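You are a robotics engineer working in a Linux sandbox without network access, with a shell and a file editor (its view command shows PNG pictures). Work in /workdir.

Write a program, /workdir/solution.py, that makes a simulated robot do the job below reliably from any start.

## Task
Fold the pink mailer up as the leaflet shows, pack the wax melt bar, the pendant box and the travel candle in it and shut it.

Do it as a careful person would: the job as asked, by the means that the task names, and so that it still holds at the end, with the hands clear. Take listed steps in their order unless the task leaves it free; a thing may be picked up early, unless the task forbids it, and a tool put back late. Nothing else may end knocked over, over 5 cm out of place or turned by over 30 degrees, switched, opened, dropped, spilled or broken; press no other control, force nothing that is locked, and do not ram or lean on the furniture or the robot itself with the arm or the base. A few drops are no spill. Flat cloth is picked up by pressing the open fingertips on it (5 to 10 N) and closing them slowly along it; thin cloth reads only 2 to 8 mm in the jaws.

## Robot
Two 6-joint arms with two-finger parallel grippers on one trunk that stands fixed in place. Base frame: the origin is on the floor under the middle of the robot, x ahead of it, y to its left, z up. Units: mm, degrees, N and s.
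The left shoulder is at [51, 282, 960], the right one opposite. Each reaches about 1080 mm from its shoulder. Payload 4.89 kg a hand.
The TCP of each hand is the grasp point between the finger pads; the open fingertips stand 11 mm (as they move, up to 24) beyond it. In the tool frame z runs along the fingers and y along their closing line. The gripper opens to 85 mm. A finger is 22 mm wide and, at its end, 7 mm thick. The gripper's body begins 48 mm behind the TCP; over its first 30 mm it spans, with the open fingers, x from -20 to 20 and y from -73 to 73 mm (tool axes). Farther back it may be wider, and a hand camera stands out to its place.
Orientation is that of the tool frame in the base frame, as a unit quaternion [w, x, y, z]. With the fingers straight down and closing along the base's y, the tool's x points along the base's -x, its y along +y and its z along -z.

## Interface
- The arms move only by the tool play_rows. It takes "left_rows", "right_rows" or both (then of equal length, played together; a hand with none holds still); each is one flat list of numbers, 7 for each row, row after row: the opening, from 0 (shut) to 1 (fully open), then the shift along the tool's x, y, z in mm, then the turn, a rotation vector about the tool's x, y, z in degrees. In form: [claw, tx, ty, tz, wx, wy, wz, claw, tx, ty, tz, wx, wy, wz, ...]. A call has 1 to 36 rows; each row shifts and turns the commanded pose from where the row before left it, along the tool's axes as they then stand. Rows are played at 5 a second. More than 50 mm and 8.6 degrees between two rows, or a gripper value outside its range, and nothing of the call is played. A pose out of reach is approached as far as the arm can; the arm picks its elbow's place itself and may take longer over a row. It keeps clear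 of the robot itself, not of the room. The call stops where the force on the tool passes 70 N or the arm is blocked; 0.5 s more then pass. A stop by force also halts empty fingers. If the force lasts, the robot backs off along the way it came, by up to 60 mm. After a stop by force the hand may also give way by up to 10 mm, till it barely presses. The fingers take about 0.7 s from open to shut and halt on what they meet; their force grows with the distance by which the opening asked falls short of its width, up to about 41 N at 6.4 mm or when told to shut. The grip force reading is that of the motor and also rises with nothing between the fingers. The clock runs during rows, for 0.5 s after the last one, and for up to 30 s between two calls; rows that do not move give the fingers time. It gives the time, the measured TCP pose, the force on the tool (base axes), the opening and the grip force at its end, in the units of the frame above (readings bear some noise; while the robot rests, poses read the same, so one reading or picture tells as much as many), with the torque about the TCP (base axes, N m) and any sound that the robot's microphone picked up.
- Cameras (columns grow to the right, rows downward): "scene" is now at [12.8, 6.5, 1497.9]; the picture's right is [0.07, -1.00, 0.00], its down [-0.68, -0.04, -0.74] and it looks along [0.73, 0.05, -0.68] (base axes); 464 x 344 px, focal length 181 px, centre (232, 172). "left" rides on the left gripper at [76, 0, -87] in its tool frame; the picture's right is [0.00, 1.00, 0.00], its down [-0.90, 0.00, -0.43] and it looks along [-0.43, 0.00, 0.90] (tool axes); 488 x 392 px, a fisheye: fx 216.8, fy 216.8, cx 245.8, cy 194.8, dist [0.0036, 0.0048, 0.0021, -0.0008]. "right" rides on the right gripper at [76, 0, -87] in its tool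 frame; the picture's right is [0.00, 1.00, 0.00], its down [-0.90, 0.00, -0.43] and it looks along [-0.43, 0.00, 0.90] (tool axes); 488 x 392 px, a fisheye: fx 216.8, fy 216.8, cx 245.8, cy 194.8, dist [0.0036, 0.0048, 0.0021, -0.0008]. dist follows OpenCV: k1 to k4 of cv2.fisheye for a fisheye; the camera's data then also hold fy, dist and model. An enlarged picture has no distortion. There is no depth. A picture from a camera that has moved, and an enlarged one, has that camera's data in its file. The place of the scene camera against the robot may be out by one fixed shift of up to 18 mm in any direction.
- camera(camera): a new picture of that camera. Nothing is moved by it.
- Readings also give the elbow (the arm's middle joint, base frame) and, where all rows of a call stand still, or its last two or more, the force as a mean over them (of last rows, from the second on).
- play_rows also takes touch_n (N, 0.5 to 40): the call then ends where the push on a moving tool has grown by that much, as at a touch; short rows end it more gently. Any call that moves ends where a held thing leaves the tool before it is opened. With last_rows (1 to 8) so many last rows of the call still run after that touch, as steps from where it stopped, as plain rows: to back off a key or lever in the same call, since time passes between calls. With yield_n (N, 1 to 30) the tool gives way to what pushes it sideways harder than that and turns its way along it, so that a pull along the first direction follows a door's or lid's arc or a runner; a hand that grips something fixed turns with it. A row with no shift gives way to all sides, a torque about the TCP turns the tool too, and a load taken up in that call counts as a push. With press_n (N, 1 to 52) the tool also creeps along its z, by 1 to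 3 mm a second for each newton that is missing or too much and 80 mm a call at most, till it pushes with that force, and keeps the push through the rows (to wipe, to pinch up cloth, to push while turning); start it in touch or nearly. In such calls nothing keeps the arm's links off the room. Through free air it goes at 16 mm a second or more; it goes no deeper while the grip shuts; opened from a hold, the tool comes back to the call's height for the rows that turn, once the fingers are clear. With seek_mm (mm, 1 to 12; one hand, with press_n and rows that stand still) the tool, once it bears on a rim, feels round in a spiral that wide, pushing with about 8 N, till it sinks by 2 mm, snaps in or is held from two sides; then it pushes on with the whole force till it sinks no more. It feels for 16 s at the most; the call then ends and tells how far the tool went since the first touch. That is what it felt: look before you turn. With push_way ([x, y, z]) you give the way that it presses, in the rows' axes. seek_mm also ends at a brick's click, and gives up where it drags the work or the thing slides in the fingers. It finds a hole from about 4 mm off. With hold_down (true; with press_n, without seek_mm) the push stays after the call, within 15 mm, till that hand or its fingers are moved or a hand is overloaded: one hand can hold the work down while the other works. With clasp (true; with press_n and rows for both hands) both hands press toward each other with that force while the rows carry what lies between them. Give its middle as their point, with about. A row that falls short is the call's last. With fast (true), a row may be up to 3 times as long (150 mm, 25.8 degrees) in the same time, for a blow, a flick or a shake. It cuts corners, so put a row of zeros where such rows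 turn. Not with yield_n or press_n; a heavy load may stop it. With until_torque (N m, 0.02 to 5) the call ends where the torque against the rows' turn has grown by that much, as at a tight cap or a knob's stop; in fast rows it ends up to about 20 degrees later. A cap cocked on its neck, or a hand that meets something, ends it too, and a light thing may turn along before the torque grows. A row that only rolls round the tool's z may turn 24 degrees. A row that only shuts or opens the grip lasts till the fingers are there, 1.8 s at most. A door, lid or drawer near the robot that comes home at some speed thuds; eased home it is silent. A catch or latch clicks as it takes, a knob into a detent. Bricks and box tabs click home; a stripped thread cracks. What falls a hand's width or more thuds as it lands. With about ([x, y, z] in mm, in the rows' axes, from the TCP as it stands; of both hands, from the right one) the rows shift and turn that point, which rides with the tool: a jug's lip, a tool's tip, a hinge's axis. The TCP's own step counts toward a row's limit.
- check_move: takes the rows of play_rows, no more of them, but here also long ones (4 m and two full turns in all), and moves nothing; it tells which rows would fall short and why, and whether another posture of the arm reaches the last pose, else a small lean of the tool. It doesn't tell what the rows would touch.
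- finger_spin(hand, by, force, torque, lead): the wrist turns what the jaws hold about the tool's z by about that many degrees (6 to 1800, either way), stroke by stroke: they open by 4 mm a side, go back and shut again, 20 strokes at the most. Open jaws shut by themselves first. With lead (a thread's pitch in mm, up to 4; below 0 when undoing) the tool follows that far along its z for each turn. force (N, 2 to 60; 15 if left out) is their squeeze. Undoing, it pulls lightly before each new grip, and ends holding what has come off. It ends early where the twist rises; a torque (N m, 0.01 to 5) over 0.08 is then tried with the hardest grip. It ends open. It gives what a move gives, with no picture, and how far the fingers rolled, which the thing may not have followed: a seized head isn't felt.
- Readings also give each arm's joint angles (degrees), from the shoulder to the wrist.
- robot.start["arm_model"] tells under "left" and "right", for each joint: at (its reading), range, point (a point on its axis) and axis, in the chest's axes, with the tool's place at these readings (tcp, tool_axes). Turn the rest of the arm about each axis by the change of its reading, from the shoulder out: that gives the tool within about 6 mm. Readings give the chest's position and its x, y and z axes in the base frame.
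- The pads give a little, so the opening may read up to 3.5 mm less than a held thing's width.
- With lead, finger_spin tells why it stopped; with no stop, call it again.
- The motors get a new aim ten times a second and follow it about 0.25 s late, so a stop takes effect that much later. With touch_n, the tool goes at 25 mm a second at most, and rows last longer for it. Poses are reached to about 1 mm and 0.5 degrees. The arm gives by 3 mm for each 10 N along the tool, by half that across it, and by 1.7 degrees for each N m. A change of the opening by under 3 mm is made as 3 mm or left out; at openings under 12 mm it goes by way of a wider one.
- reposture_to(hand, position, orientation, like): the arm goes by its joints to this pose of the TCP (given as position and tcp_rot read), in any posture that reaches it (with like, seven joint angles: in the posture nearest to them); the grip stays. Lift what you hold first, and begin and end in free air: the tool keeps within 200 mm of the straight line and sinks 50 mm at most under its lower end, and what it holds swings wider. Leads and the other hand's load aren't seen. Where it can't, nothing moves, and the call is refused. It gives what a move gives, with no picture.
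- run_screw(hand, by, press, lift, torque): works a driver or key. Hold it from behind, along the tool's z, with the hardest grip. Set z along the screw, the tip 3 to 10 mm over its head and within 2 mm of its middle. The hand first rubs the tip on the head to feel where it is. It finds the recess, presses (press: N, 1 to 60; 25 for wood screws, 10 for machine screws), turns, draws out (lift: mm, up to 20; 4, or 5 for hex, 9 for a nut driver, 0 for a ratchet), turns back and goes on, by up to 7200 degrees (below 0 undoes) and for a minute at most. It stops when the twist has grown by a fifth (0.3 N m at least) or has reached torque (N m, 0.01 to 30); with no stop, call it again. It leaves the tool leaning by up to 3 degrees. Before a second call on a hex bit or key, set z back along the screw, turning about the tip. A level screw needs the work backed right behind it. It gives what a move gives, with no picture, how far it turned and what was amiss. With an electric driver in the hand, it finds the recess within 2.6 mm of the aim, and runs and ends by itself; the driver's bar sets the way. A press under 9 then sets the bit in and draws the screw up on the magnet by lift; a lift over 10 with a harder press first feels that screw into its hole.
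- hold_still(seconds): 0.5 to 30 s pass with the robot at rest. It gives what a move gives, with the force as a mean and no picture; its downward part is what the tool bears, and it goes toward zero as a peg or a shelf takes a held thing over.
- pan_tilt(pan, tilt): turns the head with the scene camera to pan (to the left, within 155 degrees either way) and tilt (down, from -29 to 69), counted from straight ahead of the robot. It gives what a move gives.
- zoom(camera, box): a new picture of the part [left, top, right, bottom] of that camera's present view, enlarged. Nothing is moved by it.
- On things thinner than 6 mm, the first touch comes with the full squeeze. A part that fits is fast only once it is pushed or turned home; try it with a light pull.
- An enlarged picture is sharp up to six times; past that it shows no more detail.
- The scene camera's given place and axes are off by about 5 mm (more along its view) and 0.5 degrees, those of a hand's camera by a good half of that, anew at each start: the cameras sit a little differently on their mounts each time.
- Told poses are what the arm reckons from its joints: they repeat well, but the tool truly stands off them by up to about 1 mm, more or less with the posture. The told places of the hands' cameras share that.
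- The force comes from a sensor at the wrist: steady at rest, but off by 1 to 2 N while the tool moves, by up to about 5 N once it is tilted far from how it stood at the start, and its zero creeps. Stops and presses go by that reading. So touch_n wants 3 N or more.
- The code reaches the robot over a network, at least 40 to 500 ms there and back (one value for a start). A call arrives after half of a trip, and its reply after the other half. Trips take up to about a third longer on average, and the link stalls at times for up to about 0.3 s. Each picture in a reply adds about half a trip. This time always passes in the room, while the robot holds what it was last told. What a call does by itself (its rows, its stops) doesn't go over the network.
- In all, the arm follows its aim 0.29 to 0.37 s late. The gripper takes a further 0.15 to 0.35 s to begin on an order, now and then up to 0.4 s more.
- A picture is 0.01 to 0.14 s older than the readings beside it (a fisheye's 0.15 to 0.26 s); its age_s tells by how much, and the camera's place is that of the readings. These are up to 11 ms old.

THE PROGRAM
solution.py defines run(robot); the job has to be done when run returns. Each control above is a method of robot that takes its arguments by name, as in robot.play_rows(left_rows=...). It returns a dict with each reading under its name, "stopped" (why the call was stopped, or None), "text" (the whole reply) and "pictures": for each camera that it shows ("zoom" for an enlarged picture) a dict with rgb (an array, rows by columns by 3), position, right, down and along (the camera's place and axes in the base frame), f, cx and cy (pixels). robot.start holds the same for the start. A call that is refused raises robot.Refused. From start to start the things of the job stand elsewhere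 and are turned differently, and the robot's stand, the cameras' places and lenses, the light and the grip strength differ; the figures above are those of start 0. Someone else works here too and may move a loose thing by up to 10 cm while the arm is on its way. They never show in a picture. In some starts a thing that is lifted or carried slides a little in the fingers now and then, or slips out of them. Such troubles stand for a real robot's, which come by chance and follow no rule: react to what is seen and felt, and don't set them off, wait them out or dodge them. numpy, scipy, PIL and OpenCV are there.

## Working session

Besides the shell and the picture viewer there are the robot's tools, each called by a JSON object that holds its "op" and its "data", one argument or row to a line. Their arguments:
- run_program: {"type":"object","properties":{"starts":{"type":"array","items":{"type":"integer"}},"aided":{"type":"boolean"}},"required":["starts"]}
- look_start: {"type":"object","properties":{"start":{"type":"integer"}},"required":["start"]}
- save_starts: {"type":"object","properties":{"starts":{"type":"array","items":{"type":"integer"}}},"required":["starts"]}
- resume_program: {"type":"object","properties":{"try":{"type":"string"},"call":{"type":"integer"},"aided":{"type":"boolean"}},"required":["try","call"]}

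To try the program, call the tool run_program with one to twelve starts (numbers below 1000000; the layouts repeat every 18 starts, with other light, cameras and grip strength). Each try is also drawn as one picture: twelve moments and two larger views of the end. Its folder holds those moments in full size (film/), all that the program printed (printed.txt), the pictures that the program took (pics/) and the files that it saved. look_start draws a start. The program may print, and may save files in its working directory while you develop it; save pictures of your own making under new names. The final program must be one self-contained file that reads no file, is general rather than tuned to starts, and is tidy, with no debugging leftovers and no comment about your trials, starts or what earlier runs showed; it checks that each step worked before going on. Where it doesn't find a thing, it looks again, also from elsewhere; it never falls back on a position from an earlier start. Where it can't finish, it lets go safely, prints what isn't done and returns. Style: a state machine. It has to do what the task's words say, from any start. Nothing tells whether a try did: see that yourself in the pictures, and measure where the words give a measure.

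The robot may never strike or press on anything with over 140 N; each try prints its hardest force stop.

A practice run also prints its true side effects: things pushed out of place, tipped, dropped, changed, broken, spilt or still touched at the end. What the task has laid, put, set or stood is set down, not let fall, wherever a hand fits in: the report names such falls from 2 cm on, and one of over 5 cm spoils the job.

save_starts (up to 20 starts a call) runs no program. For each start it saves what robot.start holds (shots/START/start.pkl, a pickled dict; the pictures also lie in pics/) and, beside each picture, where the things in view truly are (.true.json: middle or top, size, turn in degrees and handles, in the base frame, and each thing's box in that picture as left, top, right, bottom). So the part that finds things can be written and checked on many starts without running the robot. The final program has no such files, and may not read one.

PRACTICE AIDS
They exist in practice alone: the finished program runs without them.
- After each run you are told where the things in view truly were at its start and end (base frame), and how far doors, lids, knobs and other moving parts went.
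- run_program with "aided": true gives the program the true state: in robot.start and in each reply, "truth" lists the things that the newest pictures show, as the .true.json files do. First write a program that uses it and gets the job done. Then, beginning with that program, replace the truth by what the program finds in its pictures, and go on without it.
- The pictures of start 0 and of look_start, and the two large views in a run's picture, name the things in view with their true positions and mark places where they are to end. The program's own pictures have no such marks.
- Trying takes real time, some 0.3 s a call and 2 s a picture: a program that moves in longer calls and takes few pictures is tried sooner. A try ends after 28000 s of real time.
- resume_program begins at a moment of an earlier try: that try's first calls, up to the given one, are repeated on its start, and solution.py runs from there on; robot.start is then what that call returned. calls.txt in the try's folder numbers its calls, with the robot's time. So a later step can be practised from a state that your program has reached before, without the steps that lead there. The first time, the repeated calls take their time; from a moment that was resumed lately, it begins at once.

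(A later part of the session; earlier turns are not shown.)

```bash
cd /workdir; cat src/e_job.py
```

```text
# ---------------------------------------------------------------------------------------------
# The job: each step tells whether it worked
# ---------------------------------------------------------------------------------------------

RIGHT_SHOULDER = np.array([51.0, -282.0, 960.0])
FOLDING_BAND = (150.0, 270.0)  # the base's y, where both arms reach all folds
PACKING_Y = 170.0
TRAY_FLOOR = 4.0
HOVER = 90.0
ENTRY = -8.0  # the v at which the right hand passes the left one's body
CANDLE_BAY = 28.5  # half of the room left between the bar and the pendant box


class Job:
    def __init__(self, robot):
        self.arms = {side: Arm(robot, side) for side in (LEFT, RIGHT)}
        self.left, self.right = self.arms[LEFT], self.arms[RIGHT]
        self.box = None  # the mailer's frame
        self.goal = None  # where the blank is to lie for folding
        self.edge_sight = None  # the view that shows the table's edge, and the blank in it
        self.folds = {}
        self.pinching = None  # the side whose hand pinches the front wall
        self.last_taken = None
        self.lean = 0.0  # of the right hand, about its closing line, with what it carries

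    # -- finding the blank and drawing it to the table's edge --

    def spot_blank(self, view, regions, height_play):
        looks = mailer_looks({})
        frame, score = max((search(view, looks, CARD, region, 6.0, steps(-180, 175, 5))
                            for region in regions), key=lambda match: match[1])
        if score < 0.35:
            return False
        frame, share = align([view], frame, looks, height_play, reaches=(12, 8, 5, 3, 2, 2))
        if share > 0.55:
            self.box = frame
        return share > 0.55

    def find_blank(self):
        regions = [(Frame([750, 100, height], 0), 300, 500) for height in steps(600, 900, 20)]
        for arm, shift in ((self.left, (0, 0)), (self.right, (0, 0)), (self.left, (60, 120)),
                           (self.left, (40, -240)), (self.right, (100, -100))):
            view = arm.look(BASE, arm.aim.shifted(*shift).opened(1))
            if self.spot_blank(view, regions, 30):
                return True
        return False

    def choose_goal(self):
        """The front wall overhangs the table's edge; the blank moves away from the tray, if at all."""
        view, blank = self.edge_sight
        blank, _ = align([view], Frame([*blank.origin[:2], self.box.origin[2]], blank.yaw),
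                         mailer_looks({}))
        edge, strength = find_table_edge(view, blank)
        y = np.clip(blank.origin[1] + 20, *FOLDING_BAND)
        self.goal = edge.shifted(62, y - edge.origin[1]) if strength > 0.25 else None

    def draw_blank(self, tolerance):
        left = self.left
        for _ in range(6):
            view = left.look(self.box, tips_at(15, 0, 200, DOWN, 1))
            if not self.spot_blank(view, [(self.box, 200, 200)], 0 if self.goal else 30):
                return False
            if self.goal is None:
                self.edge_sight = view, self.box
                self.choose_goal()
                if self.goal is None:
                    return False
            elif self.box.near(self.goal, tolerance, tolerance / 3):
                return True
            left.move(self.box, tips_at(15, 0, 50, DOWN, 1), tips_at(15, 0, 20, DOWN, 1))
            if not left.lower(35, 4, pace=2):
                return False
            left.stay(3, press_n=10)
            self.box = self.box.shifted(z=left.tips(self.box)[2] - CARD)
            self.goal = Frame([*self.goal.origin[:2], self.box.origin[2]], self.goal.yaw)
            left.move(self.goal, left.here(self.box), pace=8, turn_pace=2, press_n=10)
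            self.box = self.goal
            left.move(self.box, tips_at(15, 0, 25, DOWN, 1))
        return False

    def calibrate(self):
        """Views of the blank from all round tell how the hand cameras sit on their mounts."""
        views = []
        for side, arm in self.arms.items():
            views += [arm.look(self.box, overhead(side, roll)) for roll in (90, 10, -70)]
            arm.move(self.box, parked(side).shifted(v=side * 60))
        self.box, share = align(views, self.box, mailer_looks({}), 0, [self.left.mount, self.right.mount])
        if share < 0.5:
            self.left.mount[:] = self.right.mount[:] = 0
            return False
        self.choose_goal()
        return True

    # -- folding --

    def inspect(self, side):
        """Look down on the mailer and bring its frame up to date."""
        view = self.arms[side].look(self.box, overhead(side))
        frame, share = align([view], self.box, mailer_looks(self.folds))
        if share > 0.4:
            self.box = frame
        return view

    def stands(self, view, name, low, high):
        return True

    def fold_back_wall(self):
        """Pressed on its overhang, the blank tips up so that the left finger gets under its far end."""
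        left, right, box = self.left, self.right, self.box
        under = back_stroke(11)
        left.move(box, under.shifted(v=90, z=110), under.shifted(v=70))
        right.move(box, tips_at(-170, -150, 200, tool_axes(30), 0.6), flat_hold(-140, 60), flat_hold(-108, 6))
        right.move(box, flat_hold(-108, -12), pace=1.5)
        left.move(box, under, pace=15)
        right.move(box, flat_hold(-108, 6), pace=2)
        right.move(box, flat_hold(-100, 25), flat_hold(-27, 30), pace=10)
        right.move(box, flat_hold(-27, 3), pace=3)
        right.hold_down(25)
        left.move(box, *map(back_stroke, steps(11, 170, 2)))
        left.wait(SETTING_TIME)
        left.move(box, *map(back_stroke, steps(168, 111, 3)))
        left.move(box, back_stroke(111).shifted(u=40), pace=5)
        left.move(box, back_stroke(111).shifted(50, 130, 30), parked(LEFT))
        right.move(box, flat_hold(-27, 18), pace=5)
        right.move(box, flat_hold(-177, 48).shifted(v=-20))
        self.folds = {"back": 95, "lid": LID_AT_REST, **both("back ear", -40)}
        return self.stands(self.inspect(LEFT), "back", 80, 115)

    def holds_card(self, arm):
        return 1.5 < arm.reading("finger_gap") < 5

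    def fold_front_wall(self):
        """The right hand turns the wall up, keeps it, and draws the side walls over the table's edge."""
        right, box = self.right, self.box
        self.left.move(box, parked(LEFT))
        flat = front_pinch(RIGHT, 0)
        right.move(box, flat.backed(70).opened(0.4))
        right.move(box, flat.opened(0.4), pace=12)
        right.grip(0)
        if not self.holds_card(right):
            right.grip(0.4)
            right.move(box, flat.backed(70).opened(0.4), pace=12)
            self.inspect(LEFT)
            return False
        self.pinching = RIGHT
        upright = front_pinch(RIGHT)
        right.move(box, *(front_pinch(RIGHT, angle) for angle in steps(0, 90, 3)), upright.shifted(z=4))
        right.lower(9, 4, pace=0.6)
        upright = upright.shifted(z=right.tips(box)[2] + 0.7 - upright.backed(-tip_reach(0)).point[2])
        right.move(box, upright, upright.shifted(u=-45), pace=5)
        self.box = box.shifted(u=-45)
        self.folds["front"] = 90
        return self.stands(self.inspect(LEFT), "front", 80, 100)

    def take_over(self, side):
        """This side's hand pinches the front wall, and the other lets it go."""
        arm, pinch = self.arms[side], front_pinch(side)
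        arm.move(self.box, parked(side), pinch.backed(110).opened(0.3))
        arm.move(self.box, pinch.opened(0.3), pace=15)
        arm.grip(0)
        if not self.holds_card(arm):
            self.unpinch(side)
            self.inspect(side)
            return False
        self.unpinch(-side)
        self.pinching = side
        return True

    def unpinch(self, side):
        arm = self.arms[side]
        arm.grip(0.3)
        arm.move(BASE, arm.aim.backed(110), pace=15)
        arm.move(self.box, parked(side))

    def fold_front_ear(self, side):
        arm, box = self.arms[side], self.box
        first = front_ear_stroke(side, -20)
        arm.move(box, first.shifted(z=170), first.shifted(z=90))
        arm.move(box, first, pace=15)
        arm.move(box, *(front_ear_stroke(side, angle) for angle in steps(-20, 156, 5)))
        arm.wait(SETTING_TIME)
        arm.move(box, *(front_ear_stroke(side, angle) for angle in steps(156, 80, 7)))
        arm.move(box, front_ear_stroke(side, 80).shifted(v=side * 15, z=100), pace=12)
        self.folds["front ear", side] = 92
        return self.stands(self.inspect(side), ("front ear", side), 75, 125)

    def fold_back_ear(self, side):
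        arm, box = self.arms[side], self.box
        first = back_ear_stroke(side, -70)
        arm.move(box, parked(side), first.shifted(-20, side * 110, 90), first.backed(55))
        arm.move(box, first, pace=15)
        arm.move(box, *(back_ear_stroke(side, angle) for angle in steps(-70, 163, 5)))
        arm.wait(SETTING_TIME)
        arm.move(box, *(back_ear_stroke(side, angle, 14) for angle in steps(163, 80, 7.5)))
        arm.move(box, back_ear_stroke(side, 80, 14).shifted(v=side * 15, z=100), pace=12)
        self.folds.update({"back": 88, ("back ear", side): 94})
        return self.stands(self.inspect(side), ("back ear", side), 75, 125)

    def fold_side_wall(self, side):
        arm, box = self.arms[side], self.box
        # A push on the back ear's top sets the back wall square; else the ear jams under the roll.
        over_ear = tips_at(14, side * 87.5, 74, tool_axes(12))
        arm.move(box, over_ear.shifted(-20, side * 15, 110), over_ear.shifted(z=30), over_ear)
        arm.lower(16, 8, pace=1)
        arm.move(box, over_ear.shifted(z=10), pace=5)
        # Up from under the overhang, over the ears, and down inside.
        under = side_stroke(side, 0).shifted(z=-16)
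        arm.move(box, over_ear.shifted(-20, side * 60, 70), under.shifted(-10, side * 70, 120),
                 under.shifted(-10, side * 50))
        arm.move(box, under, pace=12)
        arm.move(box, *(side_stroke(side, total) for total in steps(0, 140, 4)),
                 *(side_stroke(side, 140, opening) for opening in steps(0, 0.6, 0.05)))
        arm.move(box, *(side_stroke(side, total, 0.6) for total in steps(140, 225, 2.5)))
        # A hard squeeze brings the tabs over their slots, a push on the top sends them home.
        arm.move(box, *(side_squeeze(side, gap) for gap in (47, 43, 39, 35, 31, 28, 28)))
        arm.move(box, *(side_squeeze(side, gap) for gap in (22, 16, 0, 0, 0, 0, 0)))
        arm.grip(0)
        clicks = arm.clicks
        arm.grip(0.3)
        over_wall = tips_at(0, side * EAR_HINGE, RIM + 6, tool_axes(10))
        arm.move(box, over_wall.shifted(z=14).opened(0.3), pace=15)
        arm.move(box, over_wall.shifted(z=14), over_wall, pace=5)
        arm.stay(6, press_n=22)
        height = arm.tips(box)[2]
        arm.move(box, over_wall.shifted(z=70), pace=15)
        self.folds.update({(name, side): 90 for name in ("outer", "top", "inner")})
        view = self.inspect(side)
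        return abs(height - RIM) < 8 and (arm.clicks > clicks or self.stands(view, ("outer", side), 84, 96))

    # -- packing --

    def hold_rim(self, side):
        arm, pose = self.arms[side], rim_hold(side)
        arm.move(self.box, parked(side), pose.shifted(0, side * 15, 50), pose.shifted(z=12))
        arm.move(self.box, pose.shifted(z=3), pace=4)
        arm.hold_down(20)
        return abs(arm.tips(self.box)[2] - RIM) < 8

    def release_rim(self, side):
        arm, pose = self.arms[side], rim_hold(side)
        arm.move(self.box, pose.shifted(z=12), pace=4)
        arm.move(self.box, pose.shifted(-10, side * 50, 70), parked(side))

    def set_on_table(self):
        """The right hand slides the box fully onto the table, where the left holds it by its rim."""
        if self.pinching:
            held = self.right.here(self.box)
            self.box = self.goal.shifted(28, PACKING_Y - self.goal.origin[1])
            self.right.move(self.box, held, pace=8, turn_pace=1)
        self.inspect(LEFT)
        if not self.hold_rim(LEFT):
            self.release_rim(LEFT)
            return False
        self.unpinch(RIGHT)
        self.pinching = None
        return True

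    def spot(self, view, item, region):
        yaws = [0] if item.length == item.width else steps(-90, 84, 6)
        place, score = search(view, item.looks, item.height, region, 2.5, yaws)
        place, share = align([view], place, item.looks, reaches=(6, 4, 3, 2))
        return place if score > 0.5 and share > 0.5 else None

    def find_item(self, item):
        table = self.box.shifted(100, -370, TRAY_FLOOR)
        for u, v in ((70, -350), (70, -250), (30, -480), (140, -350), (-30, -300)):
            view = self.right.look(self.box, tips_at(u, v, 230, DOWN, 1))
            place = self.spot(view, item, (table, 280, 280))
            if place:
                return place
        return None

    def plan_grasp(self, item, place):
        """A frame at the thing and the open hand's pose with a fingertip at its foot's height.

        The camera is on the robot's side, and the hand leans no more than the arm's reach needs."""
        away = place.origin - RIGHT_SHOULDER
        bearing = np.degrees(np.arctan2(away[1], away[0]))
        askew = 0 if item.length == item.width else wrap(place.yaw - bearing, 180)
        frame = Frame(place.origin, bearing + askew)
        further = 3 * turn(Z, -askew) @ X
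        for lean in steps(0, 30, 1.5):
            around = touching(np.zeros(3), Z, tool_axes(lean, 180 - askew), (item.width + 24) / JAWS)
            if self.right.reaches(frame, around.backed(HOVER).shifted(*further), around.shifted(*further)):
                break
        self.lean = lean * np.cos(np.radians(askew))
        return frame, around

    def take(self, item):
        right = self.right
        place = self.find_item(item)
        for _ in range(3):
            if place is None:
                return False
            frame, around = self.plan_grasp(item, place)
            place = self.spot(right.look(frame, around.backed(HOVER)), item, (frame, 130, 130))
            if place and np.linalg.norm(place.origin - frame.origin) < 15:
                break
        else:
            return False
        frame, around = self.plan_grasp(item, place)
        right.move(frame, around.backed(35), pace=20)
        if not right.move(frame, around.backed(5), pace=4, touch_n=6):
            right.lower(13, 3.5, pace=1.2)
            foot = frame.pose_to_local(right.measured()).point[2] - around.point[2]
            grasp = gripping(item, 0, 0, np.clip(foot, -TRAY_FLOOR - 2, 2), around.axes)
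            right.move(frame, grasp.opened(around.opening))
            right.grip(grasp.opening)
            right.stay(2)
            right.carrying = bool(right.reading("grip_force") > 12)
        if right.carrying:
            right.move(BASE, right.aim.backed(34), pace=10)
        if not right.carrying:
            right.grip(around.opening)
            right.move(frame, around.backed(HOVER))
        return right.carrying

    def lay_in(self, item):
        """The knuckles fit between the side walls only near the middle, so things are set down there."""
        right, box = self.right, self.box
        axes = tool_axes(self.lean)
        v = item.end * 16
        rest = gripping(item, 4, v, CARD, axes)
        entry = gripping(item, 0, ENTRY, CARD, axes)
        start = right.here(box)
        aside = start.shifted(v=min(0, -250 - start.point[1]))
        beside = gripping(item, 0, -230, 36, axes)
        for poses, pace in (((aside, beside), 30), ((beside.shifted(v=30, z=52), entry.shifted(z=85)), 25)):
            if right.carrying:
                right.move(box, *poses, pace=pace)
        if right.carrying and not right.move(box, entry.shifted(z=30), rest.shifted(z=24), rest.shifted(z=16), pace=5, touch_n=6):
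            right.lower(22, 3.5)
        if right.carrying:
            right.carrying = False
            right.grip((item.width + 8) / JAWS)
        self.leave_box()
        return self.seen_in_box(item) is not None

    def leave_box(self):
        right = self.right
        risen = right.here(self.box).shifted(z=22)
        centred = risen.shifted(v=ENTRY - risen.point[1])
        right.move(self.box, risen, centred, pace=10)
        right.move(self.box, centred.shifted(-10, 0, 70), centred.shifted(-10, -30, 130), pace=25)

    def seen_in_box(self, item):
        """Where the thing lies in the mailer's frame, if it is in there."""
        view = self.inspect(RIGHT)
        self.placed = self.spot(view, item, (self.box.shifted(z=CARD), 35, 70))
        return self.placed

    def push_aside(self, item):
        right, box = self.right, self.box
        u, v, _ = box.to_local(self.placed.origin)
        askew = np.radians(wrap(self.placed.yaw - box.yaw, 180))
        behind = tips_at(u, v - item.end * (item.width / 2 / np.cos(askew) + PAD + 5), 14.5, tool_axes(4))
        entry = tips_at(u, ENTRY, 40, tool_axes(4))
        right.move(box, entry.shifted(-10, -30, 120), entry.shifted(-10, 0, 60), entry, behind.shifted(z=20), pace=25)
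        right.move(box, behind, pace=4, touch_n=5)
        right.move(box, tips_at(u, item.end * (CANDLE_BAY - PAD), 14.5, tool_axes(4)), pace=3)
        right.move(box, right.here(box).shifted(v=-item.end * 4))
        self.leave_box()
        if self.seen_in_box(item) is None:
            return False
        return abs(item.end * box.to_local(self.placed.origin)[1] - CANDLE_BAY - item.width / 2) < 4

    # -- shutting --

    def fold_wing(self, side):
        arm, box = self.arms[side], self.box
        first = wing_stroke(side, -25)
        arm.move(box, parked(side), first.shifted(-50, side * 90, 60), first.shifted(0, side * 60, 40))
        arm.move(box, first, pace=15)
        arm.move(box, *(wing_stroke(side, angle) for angle in steps(-25, 160, 5)))
        arm.wait(SETTING_TIME)
        arm.move(box, *(wing_stroke(side, angle) for angle in steps(160, 75, 7.5)))
        arm.move(box, wing_stroke(side, 75).shifted(-10, side * 50, 40), pace=15)
        self.folds["wing", side] = 93
        return self.stands(self.inspect(side), ("wing", side), 85, 110)

    def change_rim_hand(self):
        if not self.hold_rim(RIGHT):
            self.release_rim(RIGHT)
            return False
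        self.release_rim(LEFT)
        return True

    def fold_tuck(self):
        left, box = self.left, self.box
        first = tuck_pinch(0).opened(0.6)
        left.move(box, parked(LEFT).shifted(z=60), first.backed(55).shifted(-40, 80), first.backed(55))
        left.move(box, first, pace=15)
        left.grip(0)
        pinched = self.holds_card(left)
        if pinched:
            left.move(box, *map(tuck_pinch, steps(0, 118, 5)))
            left.wait(SETTING_TIME)
            left.move(box, *map(tuck_pinch, steps(118, 68, 5)))
            self.folds["tuck"] = 66
        left.grip(0.5)
        left.move(BASE, left.aim.backed(50), pace=15)
        return pinched

    def shut_lid(self):
        left, box = self.left, self.box
        first = lid_stroke(LID_AT_REST)
        left.move(box, first.shifted(-20, 0, 45), first.shifted(z=15))
        left.move(box, *map(lid_stroke, steps(LID_AT_REST, 63, 2)), *map(lid_stroke, steps(64, 98, 1.5)))
        left.wait(SETTING_TIME)
        left.move(box, lid_stroke(93).shifted(z=15), pace=3)
        left.move(box, lid_stroke(93).shifted(z=120), pace=15)
        self.folds.update({"back": 90, "lid": 90, "tuck": 90})
        return self.stands(self.inspect(LEFT), "lid", 85, 96)

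    def clear_hands(self):
        self.release_rim(RIGHT)
        self.right.move(self.box, parked(RIGHT))
        self.left.wait(3)
        return self.stands(self.inspect(LEFT), "lid", 85, 96)

    def let_go(self):
        pass


# ---------------------------------------------------------------------------------------------
# The state machine
# ---------------------------------------------------------------------------------------------

# A state that worked leads to the next; one that did not leads to its fallback, or to itself.
State = namedtuple("State", "name action arguments fallback", defaults=((), None))


def item_states(item):
    take = f"take the {item.name}"
    states = [State(take, Job.take, (item,)), State(f"lay the {item.name} in", Job.lay_in, (item,), take)]
    return states + [State(f"push the {item.name} aside", Job.push_aside, (item,))] * bool(item.end)


STATES = [
    State("find the blank", Job.find_blank),
    State("draw the blank near", Job.draw_blank, (25,), "find the blank"),
    State("calibrate the cameras", Job.calibrate, (), "draw the blank near"),
    State("draw the blank to the table's edge", Job.draw_blank, (3.5,), "find the blank"),
    State("fold the back wall", Job.fold_back_wall),
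    State("fold the front wall", Job.fold_front_wall),
    State("fold the left back ear", Job.fold_back_ear, (LEFT,)),
    State("fold the left front ear", Job.fold_front_ear, (LEFT,)),
    State("pass the front wall to the left hand", Job.take_over, (LEFT,)),
    State("fold the right back ear", Job.fold_back_ear, (RIGHT,)),
    State("fold the right front ear", Job.fold_front_ear, (RIGHT,)),
    State("fold the right side wall", Job.fold_side_wall, (RIGHT,)),
    State("pass the front wall to the right hand", Job.take_over, (RIGHT,)),
    State("fold the left side wall", Job.fold_side_wall, (LEFT,)),
    State("set the box on the table", Job.set_on_table),
    *(state for item in ITEMS for state in item_states(item)),
    State("fold the right wing", Job.fold_wing, (RIGHT,)),
    State("pass the rim to the right hand", Job.change_rim_hand),
    State("fold the left wing", Job.fold_wing, (LEFT,)),
    State("fold the tuck flap", Job.fold_tuck),
    State("shut the lid", Job.shut_lid),
    State("clear the hands", Job.clear_hands),
]
TRIES = 4


def run(robot):
    job = Job(robot)
    names = [state.name for state in STATES]
    failures = Counter()
    index = 0
    while index < len(STATES):
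        state = STATES[index]
        try:
            worked = state.action(job, *state.arguments)
        except (Blocked, robot.Refused) as trouble:
            print(f"Could not {state.name}: {trouble}")
            break
        if worked:
            index += 1
            continue
        failures[state.name] += 1
        print(f"Did not manage to {state.name} (try {failures[state.name]}).")
        if failures[state.name] >= TRIES:
            break
        index = names.index(state.fallback or state.name)
    if index < len(STATES):
        job.let_go()
        print("Not done: " + "; ".join(names[index:]) + ".")
    else:
        print("The mailer is folded, packed and shut.")
```

```bash
cd /workdir; cat dev/shim.py dev/build.sh; cat runs/038_start0/log.txt | cut -c1-220 | head -150; ls runs/038_start0 runs/038_start0/pics | head -80
```

```text
# ======== dev shim ========
import pickle, time, json
np.set_printoptions(precision=1, suppress=True, linewidth=200)
OPT = {}
SH = {'left front ear':'LFE','right front ear':'RFE','left back ear':'LBE','right back ear':'RBE','front wall':'F','back wall':'B','left outer wall':'LO','right outer wall':'RO','left wall top':'LT','right wall top':'RT','left inner wall':'LI','right inner wall':'RI','lid':'lid','left lid wing':'LW','right lid wing':'RW','tuck flap':'T'}
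class Spy:
    def __init__(s, robot):
        s.robot = robot; s.start = robot.start; s.Refused = robot.Refused; s.n = 0; s.T = {}; s.now = {}; s.job = None; s.state = ''; s.log = open('log.txt', 'w'); s.clock = 0; s.note(robot.start)
    def note(s, r):
        s.now = {t['name'].replace('pink mailer ', ''): t for t in r.get('truth', [])}; s.T.update(s.now); s.clock = r.get('clock', s.clock)
    def angles(s): return ' '.join(f"{v}={s.T[k]['now']:.0f}{'' if k in s.now else '?'}" for k, v in SH.items() if k in s.T and abs(s.T[k]['now']) > 1.5)
    def box(s):
        m = s.T.get('pink mailer')
        return Frame([*m['centre'][:2], 740], m['yaw'] + 90) if m else None
    def boxerr(s):
        b = s.box()
        if b is None or s.job.box is None: return ''
        m = s.T['pink mailer']
        return f"box {b.origin[:2]} {b.yaw:.0f} z{m['centre'][2]:.0f} t{m['tilt']} err {b.to_local(s.job.box.origin)} {wrap(s.job.box.yaw - b.yaw):.1f}"
    def items(s):
        b = s.box()
        return ' '.join(f"{i.name.split()[1]}{b.to_local(s.T[i.name]['centre']).round()}{wrap(s.T[i.name]['yaw'] - b.yaw, 180):.0f}t{s.T[i.name]['tilt']}" for i in ITEMS if i.name in s.T and b)
    def __getattr__(s, name):
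        def call(**kw):
            t0 = time.time(); r = getattr(s.robot, name)(**kw); s.n += 1; s.note(r)
            extra = [l for l in r.get('text', '').split('\n') if l.strip() and not l.startswith(('left_', 'right_', 'clock', 'chest', 'head', 'taken', 'truth', 'left joints', 'right joints')) and 'of its own' not in l]
            h = 'left' if 'left_rows' in kw else 'right' if 'right_rows' in kw else None; d = ''
            if name == 'play_rows':
                a = s.job.arms[LEFT if h == 'left' else RIGHT]; old = a.reply; a.reply = r
                d = f"{h[0]} {len(kw[h + '_rows']) // 7}r tips{a.tips(s.job.box or BASE)} F{a.reading('contact_force')} gap {a.reading('finger_gap'):.1f} grip {a.reading('grip_force'):.0f} " + ' '.join(f'{k}={v}' for k, v in kw.items() if k.endswith('_n')); a.reply = old
            if name == 'camera':
                p = dict(r['pictures'][kw['camera']]); p['rgb'] = cv2.imencode('.png', p['rgb'])[1]; j = s.job
                pickle.dump(dict(pic=p, cam=kw['camera'], state=s.state, T=s.T, seen=list(s.now), box=j.box and (j.box.origin, j.box.yaw), folds=j.folds, mounts=[j.left.mount, j.right.mount], aims=[tuple(j.left.aim), tuple(j.right.aim)]), open(f'v{s.n:03d}.pkl', 'wb'))
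            packing = any(i.name in s.state for i in ITEMS)
            if name == 'check_move' and 'short' in r['text']: return r
            print(f"  {s.n} {s.clock:.0f}s {name} {d} | {s.items() if packing else s.angles()}", *(l[:200] for l in extra), file=s.log, flush=True)
            return r
        return call
_run, _init, _play, _align, _search = run, Job.__init__, Arm.play, align, search
def run(robot):
    global STATES, align, search
    spy = Spy(robot); t0 = time.time()
    def init(job, r):
        _init(job, r); spy.job = job
        if 'resume' in OPT:
            d = pickle.load(open(OPT['resume'], 'rb')); spy.n = d['n']
            for k, v in d['frames'].items(): setattr(job, k, Frame(*v))
            for k, v in d['plain'].items(): setattr(job, k, v)
            for a, (aim, mount, carrying) in zip((job.left, job.right), d['arms']): a.aim = Pose(*aim); a.mount[:] = mount; a.carrying = carrying
        if 'setup' in OPT: OPT['setup'](job)
    def play(arm, poses, options):
        stop = _play(arm, poses, options); d = arm.measured().point - poses[-1].point
        if not stop and 'press_n' not in options and np.linalg.norm(d) > 4 and np.linalg.norm(arm.reading('contact_force')) < 8: print('   SHORT', d, file=spy.log)
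        return stop
    def align(views, frame, looks, *a, **k):
        f, sh = _align(views, frame, looks, *a, **k); print(f'   align {f.origin} {f.yaw:.1f} moved {f.origin - frame.origin} share {sh:.2f}', file=spy.log); return f, sh
    def search(*a):
        f, sc = _search(*a)
        if spy.state != 'find the blank': print(f'   search {f.origin} {f.yaw:.0f} score {sc:.2f}', file=spy.log)
        return f, sc
    Job.__init__ = init; Arm.play = play
    def wrapped(state):
        def action(job, *a):
            spy.state = state.name; print(f'== {state.name} (after call {spy.n})', file=spy.log)
            pickle.dump(dict(n=spy.n, frames={k: (v.origin, v.yaw) for k, v in vars(job).items() if isinstance(v, Frame)}, plain={k: v for k, v in vars(job).items() if isinstance(v, (int, float, str, list, type(None))) or k == 'folds'}, arms=[(tuple(x.aim), x.mount, x.carrying) for x in (job.left, job.right)]), open(f's{spy.n:03d}.pkl', 'wb'))
            ok = state.action(job, *a); packing = any(i.name in state.name for i in ITEMS)
            print(f"=> {state.name}: {ok} {spy.clock:.0f}s real {time.time() - t0:.0f} {spy.items() if packing else spy.angles()} {spy.boxerr()}", file=spy.log, flush=True)
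            return ok
        return state._replace(action=action)
    names = [s.name for s in STATES]
    STATES = [wrapped(s) for s in STATES[names.index(OPT.get('first', names[0])):names.index(OPT.get('last', names[-1])) + 1] if not any(w in s.name for w in OPT.get('skip', ()))]
    _run(spy)
    print(spy.angles(), spy.items())
#!/bin/bash
# build.sh [shim]: writes solution.py
cd /workdir; cat src/[a-e]_*.py > src/main.txt; cp src/main.txt solution.py
if [ -n "$1" ]; then cat dev/shim.py >> solution.py; for x in "${@:2}"; do echo "$x" >> solution.py; done; fi
python3 -m py_compile solution.py && wc -l solution.py
  1 366s play_rows r 12r tips[ -10.  -199.9  200.2] F[-0.8 -1.1 -0.4] gap 0.0 grip 33  | RFE=90 RBE=90 F=90 B=89 LO=90 RO=90 LT=89 RT=89 LI=91 RI=90 lid=-13
== take the wax melt bar (after call 1)
  2 369s play_rows r 7r tips[  69.9 -349.9  230. ] F[-0.6 -0.3  0.3] gap 84.7 grip 0  | melt[ 329. -390.   12.]-72t0
  3 369s camera  | melt[ 329. -390.   12.]-72t0 box[ 246. -412.   12.]-79t0 candle[ 165. -433.   12.]-69t0
   search [1003.1 -195.7  744. ] -73 score 0.57
   align [1014.7 -194.8  744. ] -72.8 moved [11.5  1.   0. ] share 0.63
  13 369s check_move  | melt[ 328. -390.   12.]-72t0 box[ 245. -412.   12.]-79t0 candle[ 164. -433.   12.]-69t0 every row is in reach
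  14 376s play_rows r 12r tips[ 310.7 -391.2  101.1] F[-0.3 -1.6  0. ] gap 67.0 grip 0  | melt[ 328. -390.   12.]-72t0 box[ 245. -412.   12.]-79t0 candle[ 164. -433.   12.]-69t0
  15 376s camera  | melt[ 328. -390.   12.]-72t0 box[ 245. -412.   12.]-79t0 candle[ 164. -433.   12.]-69t0
   search [1009.9 -196.2  744. ] -73 score 0.82
   align [1011.8 -196.7  744. ] -73.7 moved [ 1.8 -0.4  0. ] share 0.75
  25 376s check_move  | melt[ 328. -390.   12.]-72t0 box[ 245. -412.   12.]-79t0 candle[ 164. -433.   12.]-69t0 every row is in reach
  26 381s play_rows r 3r tips[ 320.1 -391.4   47.4] F[ 0.  -1.7  0. ] gap 67.0 grip 0  | melt[ 328. -390.   12.]-72t0 box[ 245. -412.   12.]-79t0 candle[ 164. -433.   12.]-69t0
  27 384s play_rows r 8r tips[ 328.2 -390.4   19.2] F[-0.4 -1.6  0.4] gap 67.0 grip 0 touch_n=6 | melt[ 328. -390.   12.]-72t0 box[ 245. -412.   12.]-79t0 candle[ 164. -433.   12.]-69t0
  28 386s play_rows r 11r tips[ 327.4 -390.8   15.3] F[ 0.  -1.3  0.8] gap 67.0 grip 0 touch_n=3.5 | melt[ 328. -390.   12.]-72t0 box[ 245. -412.   12.]-79t0 candle[ 164. -433.   12.]-69t0 stopped in row 7 (right hand): 
  29 387s play_rows r 1r tips[ 327.5 -391.3   17.8] F[-0.4 -1.4 -1.2] gap 67.0 grip 0  | melt[ 328. -390.   12.]-72t0 box[ 245. -412.   12.]-79t0 candle[ 164. -433.   12.]-69t0
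  30 389s play_rows r 1r tips[ 328.8 -389.9   13.7] F[-0.5 -1.2  1.6] gap 44.4 grip 24  | melt[ 327. -389.   12.]-73t0 box[ 245. -412.   12.]-79t0 candle[ 164. -433.   12.]-69t0
  31 391s play_rows r 2r tips[ 328.8 -390.1   13.7] F[-0.7 -1.4  1. ] gap 44.4 grip 24  | melt[ 327. -389.   12.]-73t0 box[ 245. -412.   12.]-79t0 candle[ 164. -433.   12.]-69t0
  32 393s play_rows r 4r tips[ 320.8 -391.1   46.1] F[-0.4 -1.3 -1.2] gap 44.4 grip 24  | melt[ 319. -390.   45.]-73t0 box[ 245. -412.   12.]-79t0 candle[ 164. -433.   12.]-69t0
=> take the wax melt bar: True 393s real 65 melt[ 319. -390.   45.]-73t0 box[ 245. -412.   12.]-79t0 candle[ 164. -433.   12.]-69t0 box [691. 199.] -1 z742 t0 err [-1.   0.8  0. ] 0.0
== lay the wax melt bar in (after call 32)
  33 396s play_rows r 13r tips[  -0.2 -231.6   37.8] F[ 0.  -0.7 -0.4] gap 44.4 grip 24  | melt[  -2. -231.   37.]0t13 box[ 245. -412.   12.]-79t0 candle[ 164. -433.   12.]-69t0
  34 400s play_rows r 11r tips[ 0.4 -7.8 88.8] F[-0.1 -1.2 -0.8] gap 44.4 grip 24  | melt[-1. -7. 88.]0t13 box[ 245. -412.   12.]-79t0 candle[ 164. -433.   12.]-69t0
  35 404s play_rows r 16r tips[  4.5 -15.9  20.3] F[-0.1 -1.  -0.2] gap 44.4 grip 24 touch_n=6 | melt[  3. -16.  19.]0t13 box[ 245. -412.   12.]-79t0 candle[ 164. -433.   12.]-69t0
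  36 406s play_rows r 15r tips[  4.5 -16.3  16.9] F[-0.4 -0.6 -0.3] gap 44.4 grip 24 touch_n=3.5 | melt[  3. -16.  16.]0t13 box[ 245. -412.   12.]-79t0 candle[ 164. -433.   12.]-69t0 stopped in row 6 (right hand): the fo
  37 407s play_rows r 1r tips[  4.8 -15.5  17.9] F[-0.4 -0.5 -0.1] gap 51.1 grip 0  | melt[  3. -15.  11.]0t0 box[ 245. -412.   12.]-79t0 candle[ 164. -433.   12.]-69t0
  38 409s play_rows r 4r tips[ 4.3 -7.7 40.3] F[-0.4 -0.8 -0.4] gap 51.1 grip 0  | melt[  3. -15.  11.]0t0 box[ 245. -412.   12.]-79t0 candle[ 164. -433.   12.]-69t0
  39 411s play_rows r 6r tips[ -5.6 -38.4 169.5] F[-0.1 -0.8 -0.4] gap 51.1 grip 0  | melt[  3. -15.  11.]0t0 box[ 245. -412.   12.]-79t0 candle[ 164. -433.   12.]-69t0
  40 415s play_rows r 14r tips[  10.  -106.   230.1] F[-0.9 -0.2 -0.3] gap 0.0 grip 33  | melt[  3. -15.  11.]0t0 box[ 245. -412.   12.]-79t0 candle[ 164. -433.   12.]-69t0
  41 415s camera  | melt[  3. -15.  11.]0t0 box[ 245. -412.   12.]-79t0 candle[ 164. -433.   12.]-69t0
   align [689.6 197.4 740. ] -1.4 moved [-0.4 -2.4  0. ] share 0.68
   search [694.3 184.8 743. ] -1 score 0.98
   align [694.3 184.  743. ] 0.0 moved [-0.  -0.7  0. ] share 0.93
=> lay the wax melt bar in: True 415s real 125 melt[  3. -15.  11.]0t0 box[ 245. -412.   12.]-79t0 candle[ 164. -433.   12.]-69t0 box [691. 199.] -1 z742 t0 err [-1.4 -1.7  0. ] -0.4
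== push the wax melt bar aside (after call 41)
  42 421s play_rows r 20r tips[ 5.  19.4 34.2] F[-0.4 -1.4  0.3] gap 0.0 grip 33  | melt[  3. -15.  11.]0t0 box[ 245. -412.   12.]-79t0 candle[ 164. -433.   12.]-69t0
  43 423s play_rows r 5r tips[ 5.3 19.2 14.2] F[-0.7 -1.1 -0.1] gap 0.0 grip 33 touch_n=5 | melt[  3. -15.  11.]0t0 box[ 245. -412.   12.]-79t0 candle[ 164. -433.   12.]-69t0
  44 426s play_rows r 14r tips[  4.6 -22.2  15.1] F[-0.9  0.3  1.7] gap 0.0 grip 33  | melt[  4. -52.  11.]-1t0 box[ 245. -412.   12.]-79t0 candle[ 164. -433.   12.]-69t0
  45 428s play_rows r 1r tips[  4.6 -18.5  14.9] F[-0.9 -1.6  1.1] gap 0.0 grip 32  | melt[  5. -50.  11.]-1t0 box[ 245. -412.   12.]-79t0 candle[ 164. -433.   12.]-69t0
  46 429s play_rows r 5r tips[ 4.7 -8.  36.1] F[-0.4 -1.2 -0.4] gap 0.0 grip 33  | melt[  5. -50.  11.]-1t0 box[ 245. -412.   12.]-79t0 candle[ 164. -433.   12.]-69t0
  47 432s play_rows r 6r tips[ -6.1 -38.1 166.2] F[-0.1 -1.6 -0.4] gap 0.0 grip 33  | melt[  5. -50.  11.]-1t0 box[ 245. -412.   12.]-79t0 candle[ 164. -433.   12.]-69t0
  48 435s play_rows r 14r tips[  10.1 -106.3  229.9] F[-0.3 -0.3 -0.3] gap 0.0 grip 33  | melt[  5. -50.  11.]-1t0 box[ 245. -412.   12.]-79t0 candle[ 164. -433.   12.]-69t0
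  49 435s camera  | melt[  5. -50.  11.]-1t0 box[ 245. -412.   12.]-79t0 candle[ 164. -433.   12.]-69t0
   align [690.5 199.  740. ] -1.9 moved [0.9 1.6 0. ] share 0.69
   search [693.9 151.3 743. ] -2 score 0.96
   align [694.5 150.4 743. ] -1.6 moved [ 0.5 -0.9  0. ] share 1.00
=> push the wax melt bar aside: True 435s real 181 melt[  5. -50.  11.]-1t0 box[ 245. -412.   12.]-79t0 candle[ 164. -433.   12.]-69t0 box [691. 199.] -1 z741 t0 err [-0.5 -0.   0. ] -0.9
== take the pendant box (after call 49)
  50 440s play_rows r 14r tips[  70.3 -349.8  230.2] F[-0.2 -0.5  0. ] gap 84.7 grip 0  | melt[  5. -50.  11.]-1t0 box[ 245. -412.   12.]-79t0 candle[ 164. -433.   12.]-69t0
  51 440s camera  | melt[  5. -50.  11.]-1t0 box[ 245. -412.   12.]-79t0 candle[ 164. -433.   12.]-69t0
   search [ 927.1 -216.4  744. ] -80 score 0.96
   align [ 933.4 -216.2  744. ] -79.3 moved [6.3 0.3 0. ] share 0.84
  52 440s check_move  | melt[  5. -50.  11.]-1t0 box[ 245. -412.   12.]-79t0 candle[ 164. -433.   12.]-69t0 every row is in reach
  53 444s play_rows r 12r tips[ 256.3 -407.    94.9] F[-0.7 -0.7  0.3] gap 69.9 grip 0  | melt[  5. -50.  11.]-1t0 box[ 245. -412.   12.]-79t0 candle[ 164. -433.   12.]-69t0
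  54 444s camera  | melt[  5. -50.  11.]-1t0 box[ 245. -412.   12.]-79t0 candle[ 164. -433.   12.]-69t0
   search [ 928.5 -217.1  744. ] -79 score 0.99
   align [ 929.3 -218.2  744. ] -80.3 moved [ 0.8 -1.1  0. ] share 0.86
  55 444s check_move  | melt[  4. -50.  11.]-1t0 box[ 244. -412.   12.]-79t0 candle[ 163. -433.   12.]-69t0 every row is in reach
  56 446s play_rows r 3r tips[ 251.8 -409.1   39.9] F[-0.1 -0.8  0.4] gap 69.9 grip 0  | melt[  4. -50.  11.]-1t0 box[ 244. -412.   12.]-79t0 candle[ 163. -433.   12.]-69t0
  57 449s play_rows r 8r tips[ 252.3 -408.8    9. ] F[-0.8 -0.4  0.4] gap 69.9 grip 0 touch_n=6 | melt[  4. -50.  11.]-1t0 box[ 244. -412.   12.]-79t0 candle[ 163. -433.   12.]-69t0
  58 451s play_rows r 11r tips[ 252.1 -409.2    5.9] F[-0.8 -0.4  0.2] gap 69.9 grip 0 touch_n=3.5 | melt[  4. -50.  11.]-1t0 box[ 244. -412.   12.]-79t0 candle[ 163. -433.   12.]-69t0 stopped in row 7 (right hand): the 
  59 452s play_rows r 1r tips[ 252.  -408.4   12.2] F[-0.8 -1.1 -0.5] gap 69.9 grip 0  | melt[  4. -50.  11.]-1t0 box[ 244. -412.   12.]-79t0 candle[ 163. -433.   12.]-69t0
  60 455s play_rows r 1r tips[ 252.1 -408.9    6.8] F[-0.5 -0.7 -0.1] gap 45.1 grip 16  | melt[  4. -50.  11.]-1t0 box[ 243. -412.   12.]-80t0 candle[ 163. -433.   12.]-69t0
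  61 456s play_rows r 2r tips[ 252.1 -408.9    6.7] F[-0.4 -0.7 -0.4] gap 45.1 grip 15  | melt[  4. -50.  11.]-1t0 box[ 243. -412.   12.]-80t0 candle[ 163. -433.   12.]-69t0
  62 458s play_rows r 4r tips[ 252.2 -408.5   40.6] F[-0.4 -0.2 -0.5] gap 45.1 grip 15  | melt[  4. -50.  11.]-1t0 box[ 244. -412.   46.]-80t0 candle[ 163. -433.   12.]-69t0
=> take the pendant box: True 458s real 235 melt[  4. -50.  11.]-1t0 box[ 244. -412.   46.]-80t0 candle[ 163. -433.   12.]-69t0 box [692. 199.] -1 z741 t0 err [-1.5 -0.   0. ] -0.9
== lay the pendant box in (after call 62)
  63 461s play_rows r 12r tips[  -0.1 -230.3   36.3] F[-0.5 -0.6 -0.2] gap 45.1 grip 15  | melt[  4. -50.  11.]-1t0 box[  -6. -230.   42.]-1t0 candle[ 163. -433.   12.]-69t0
  64 464s play_rows r 11r tips[-0.2 -7.9 88.9] F[-0.9 -1.5  0. ] gap 45.1 grip 15  | melt[  4. -50.  11.]-1t0 box[-3. -8. 94.]-1t0 candle[ 163. -433.   12.]-69t0
  65 469s play_rows r 20r tips[ 4.4 15.9 18.7] F[-0.4 -1.3  0. ] gap 45.1 grip 15 touch_n=6 | melt[  4. -50.  11.]-1t0 box[ 2. 16. 24.]-1t0 candle[ 163. -433.   12.]-69t0
  66 472s play_rows r 15r tips[ 4.2 15.3  5.7] F[ 0.4 -0.9  1.1] gap 45.1 grip 15 touch_n=3.5 | melt[  4. -50.  11.]-1t0 box[ 2. 15. 11.]-1t0 candle[ 163. -433.   12.]-69t0 stopped in row 12 (right hand): the force on th
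  67 474s play_rows r 1r tips[ 4.  15.3  7. ] F[ 0.2 -0.9  0.7] gap 54.4 grip 0  | melt[  4. -50.  11.]-1t0 box[ 2. 15. 11.]-1t0 candle[ 163. -433.   12.]-69t0
  68 477s play_rows r 6r tips[ 4.6 -7.4 28.5] F[-0.5 -0.3 -0.3] gap 54.4 grip 0  | melt[  4. -50.  11.]-1t0 box[ 2. 15. 11.]-1t0 candle[ 163. -433.   12.]-69t0
  69 479s play_rows r 6r tips[ -5.7 -37.5 159. ] F[-0.1 -0.6 -0.3] gap 54.4 grip 0  | melt[  4. -50.  11.]-1t0 box[ 2. 15. 11.]-1t0 candle[ 163. -433.   12.]-69t0
  70 483s play_rows r 14r tips[   9.9 -105.5  230.5] F[-0.3 -1.2 -0.1] gap 0.0 grip 33  | melt[  4. -50.  11.]-1t0 box[ 2. 15. 11.]-1t0 candle[ 163. -433.   12.]-69t0
  71 483s camera  | melt[  4. -50.  11.]-1t0 box[ 2. 15. 11.]-1t0 candle[ 163. -433.   12.]-69t0
   align [690.4 198.1 740. ] -1.7 moved [-0.1 -0.9  0. ] share 0.69
   search [693.4 213.  743. ] -2 score 1.00
   align [694.2 215.  743. ] -1.0 moved [0.8 2.  0. ] share 0.83
=> lay the pendant box in: True 483s real 302 melt[  4. -50.  11.]-1t0 box[ 2. 15. 11.]-1t0 candle[ 163. -433.   12.]-69t0 box [692. 199.] -1 z741 t0 err [-1.6 -1.   0. ] -0.7
== push the pendant box aside (after call 71)
  72 488s play_rows r 19r tips[  3.3 -17.6  34.3] F[-0.5 -0.5  0.1] gap 0.0 grip 33  | melt[  4. -50.  11.]-1t0 box[ 2. 15. 11.]-1t0 candle[ 163. -433.   12.]-69t0
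  73 490s play_rows r 5r tips[  3.  -17.9  14.6] F[-0.6 -1.4  1.3] gap 0.0 grip 34 touch_n=5 | melt[  4. -50.  11.]-1t0 box[ 2. 15. 11.]-1t0 candle[ 163. -433.   12.]-69t0
  74 494s play_rows r 14r tips[ 3.1 21.5 15.2] F[ 0.  -1.8  0.8] gap 0.0 grip 33  | melt[  4. -50.  11.]-1t0 box[ 2. 50. 11.]-1t0 candle[ 163. -433.   12.]-69t0
  75 495s play_rows r 1r tips[ 3.5 17.5 14.8] F[-0.5 -0.8  0.6] gap 0.0 grip 33  | melt[  4. -50.  11.]-1t0 box[ 2. 49. 11.]-1t0 candle[ 163. -433.   12.]-69t0
  76 497s play_rows r 6r tips[ 3.1 -7.6 36.5] F[-0.4 -1.  -0.1] gap 0.0 grip 33  | melt[  4. -50.  11.]-1t0 box[ 2. 49. 11.]-1t0 candle[ 163. -433.   12.]-69t0
  77 499s play_rows r 6r tips[ -6.7 -37.9 166.6] F[-0.1 -1.  -0.5] gap 0.0 grip 33  | melt[  4. -50.  11.]-1t0 box[ 2. 49. 11.]-1t0 candle[ 163. -433.   12.]-69t0
  78 503s play_rows r 14r tips[  10.4 -105.7  229.1] F[-0.7 -0.5  0. ] gap 0.0 grip 33  | melt[  4. -50.  11.]-1t0 box[ 2. 49. 11.]-1t0 candle[ 163. -433.   12.]-69t0
  79 503s camera  | melt[  4. -50.  11.]-1t0 box[ 2. 49. 11.]-1t0 candle[ 163. -433.   12.]-69t0
   align [690.  197.7 740. ] -1.7 moved [-0.4 -0.3  0. ] share 0.70
   search [694.  250.2 743. ] -2 score 0.99
   align [694.1 250.5 743. ] -2.5 moved [0.  0.3 0. ] share 0.99
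=> push the pendant box aside: True 503s real 361 melt[  4. -50.  11.]-1t0 box[ 2. 49. 11.]-1t0 candle[ 163. -433.   12.]-69t0 box [692. 199.] -1 z741 t0 err [-2.  -1.3  0. ] -0.7
== take the travel candle (after call 79)
  80 507s play_rows r 14r tips[  70.3 -350.2  230.8] F[-0.2 -0.3  0.3] gap 85.1 grip 0  | melt[  4. -50.  11.]-1t0 box[ 2. 49. 11.]-1t0 candle[ 163. -433.   12.]-69t0
  81 507s camera  | melt[  4. -50.  11.]-1t0 box[ 2. 49. 11.]-1t0 candle[ 163. -433.   12.]-69t0
   search [ 847.4 -237.   744. ] -2 score 0.98
   align [ 847.6 -236.2  744. ] 0.3 moved [0.2 0.8 0. ] share 1.00
  82 507s check_move  | melt[  4. -50.  11.]-1t0 box[ 2. 49. 11.]-1t0 candle[ 163. -433.   12.]-69t0 every row is in reach
  83 511s play_rows r 7r tips[ 170.3 -428.6   94.2] F[-0.6 -0.9  0.5] gap 75.1 grip 0  | melt[  4. -50.  11.]-1t0 box[ 2. 49. 11.]-1t0 candle[ 163. -433.   12.]-69t0
  84 511s camera  | melt[  4. -50.  11.]-1t0 box[ 2. 49. 11.]-1t0 candle[ 163. -433.   12.]-69t0
   search [ 847.6 -236.2  744. ] 3 score 0.99
   align [ 846.8 -236.9  744. ] 0.6 moved [-0.8 -0.7  0. ] share 0.99
  85 511s check_move  | melt[  4. -50.  11.]-1t0 box[ 2. 49. 11.]-1t0 candle[ 163. -433.   12.]-69t0 every row is in reach
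  86 513s play_rows r 3r tips[ 169.8 -429.8   39.4] F[ 0.  -1.2  0.1] gap 75.1 grip 0  | melt[  4. -50.  11.]-1t0 box[ 2. 49. 11.]-1t0 candle[ 163. -433.   12.]-69t0
  87 516s play_rows r 8r tips[ 169.6 -429.5    9. ] F[ 0.2 -1.6  0.9] gap 75.1 grip 0 touch_n=6 | melt[  4. -50.  11.]-1t0 box[ 2. 49. 11.]-1t0 candle[ 163. -433.   12.]-69t0
  88 518s play_rows r 11r tips[ 168.8 -430.     5.8] F[ 0.  -0.8  0.3] gap 75.1 grip 0 touch_n=3.5 | melt[  4. -50.  11.]-1t0 box[ 2. 49. 11.]-1t0 candle[ 163. -433.   12.]-69t0 stopped in row 5 (right hand): the force o
  89 519s play_rows r 1r tips[ 169.7 -430.    17.7] F[ 0.2 -1.1 -0.4] gap 75.1 grip 0  | melt[  4. -50.  11.]-1t0 box[ 2. 49. 11.]-1t0 candle[ 163. -433.   12.]-69t0
  90 520s play_rows r 1r tips[ 170.  -428.9   11.8] F[ 0.4 -0.8  0. ] gap 50.7 grip 19  | melt[  4. -50.  11.]-1t0 box[ 2. 49. 11.]-1t0 candle[ 162. -432.   13.]-69t0
  91 522s play_rows r 2r tips[ 170.1 -429.    11.9] F[ 0.5 -0.8 -0.1] gap 50.7 grip 19  | melt[  4. -50.  11.]-1t0 box[ 2. 49. 11.]-1t0 candle[ 162. -432.   13.]-69t0
  92 524s play_rows r 4r tips[ 169.5 -429.6   45.7] F[-0.3 -0.6 -0.5] gap 50.7 grip 19  | melt[  4. -50.  11.]-1t0 box[ 2. 49. 11.]-1t0 candle[ 162. -432.   47.]-69t0
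=> take the travel candle: True 524s real 408 melt[  4. -50.  11.]-1t0 box[ 2. 49. 11.]-1t0 candle[ 162. -432.   47.]-69t0 box [692. 199.] -1 z741 t0 err [-2.  -1.3  0. ] -0.7
== lay the travel candle in (after call 92)
  93 526s play_rows r 10r tips[   0.6 -230.4   43.5] F[-0.5 -1.  -0.1] gap 50.7 grip 18  | melt[  4. -50.  11.]-1t0 box[ 2. 49. 11.]-1t0 candle[  -5. -232.   44.]-74t0
  94 530s play_rows r 11r tips[ 0.1 -7.8 92.7] F[-0.5 -1.5  0.1] gap 50.7 grip 19  | melt[  4. -50.  11.]-1t0 box[ 2. 49. 11.]-1t0 candle[-3. -9. 93.]-75t0
  95 534s play_rows r 16r tips[ 3.9  0.3 24. ] F[-0.2 -1.1 -0.2] gap 50.7 grip 19 touch_n=6 | melt[  4. -50.  11.]-1t0 box[ 2. 49. 11.]-1t0 candle[ 1. -1. 25.]-75t0
  96 536s play_rows r 15r tips[ 3.9 -0.3 21. ] F[-0.5 -1.3  0.1] gap 50.7 grip 19 touch_n=3.5 | melt[  4. -50.  11.]-1t0 box[ 2. 49. 11.]-1t0 candle[ 1. -2. 22.]-75t0 stopped in row 5 (right hand): the force on the tool 
  97 537s play_rows r 1r tips[ 4.3  0.3 23.2] F[-0.6 -1.1  0.5] gap 59.6 grip 0  | melt[  4. -50.  11.]-1t0 box[ 2. 49. 11.]-1t0 candle[ 1. -1. 11.]-75t0
  98 539s play_rows r 4r tips[ 3.8 -7.3 45.2] F[-0.4 -1.1  0.4] gap 59.6 grip 0  | melt[  4. -50.  11.]-1t0 box[ 2. 49. 11.]-1t0 candle[ 1. -1. 11.]-75t0
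  99 541s play_rows r 6r tips[ -5.5 -37.1 174.9] F[-0.8 -0.8  0.1] gap 59.6 grip 0  | melt[  4. -50.  11.]-1t0 box[ 2. 49. 11.]-1t0 candle[ 1. -1. 11.]-75t0
  100 545s play_rows r 14r tips[  10.5 -105.6  229.5] F[-0.8 -0.8  0.2] gap 0.0 grip 33  | melt[  4. -50.  11.]-1t0 box[ 2. 49. 11.]-1t0 candle[ 1. -1. 11.]-75t0
  101 545s camera  | melt[  4. -50.  11.]-1t0 box[ 2. 49. 11.]-1t0 candle[ 1. -1. 11.]-75t0
   align [690.9 198.4 740. ] -1.9 moved [0.9 0.6 0. ] share 0.68
   search [690.9 200.9 743. ] -2 score 0.95
   align [692.9 199.  743. ] -0.4 moved [ 2.  -1.9  0. ] share 1.00
=> lay the travel candle in: True 545s real 464 melt[  4. -50.  11.]-1t0 box[ 2. 49. 11.]-1t0 candle[ 1. -1. 11.]-75t0 box [692. 199.] -1 z741 t0 err [-1.1 -0.6  0. ] -0.9
runs/038_start0:
calls.txt
film
film.png
log.txt
pics
printed.txt
s001.pkl
s032.pkl
s041.pkl
s049.pkl
s062.pkl
s071.pkl
s079.pkl
s092.pkl
solution.py
v003.pkl
v015.pkl
v041.pkl
v049.pkl
v051.pkl
v054.pkl
v071.pkl
v079.pkl
v081.pkl
v084.pkl
v101.pkl

runs/038_start0/pics:
167_right.json
167_right.png
179_right.json
179_right.png
207_right.json
207_right.png
216_right.json
216_right.png
218_right.json
218_right.png
221_right.json
221_right.png
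240_right.json
240_right.png
249_right.json
249_right.png
251_right.json
251_right.png
254_right.json
254_right.png
272_right.json
272_right.png
```

```bash
cd /workdir; sed -i 's/        self.last_taken = None/        self.placed = None  # where the thing last laid in lies/' src/e_job.py; dev/build.sh shim
```

```text
1219 solution.py
```

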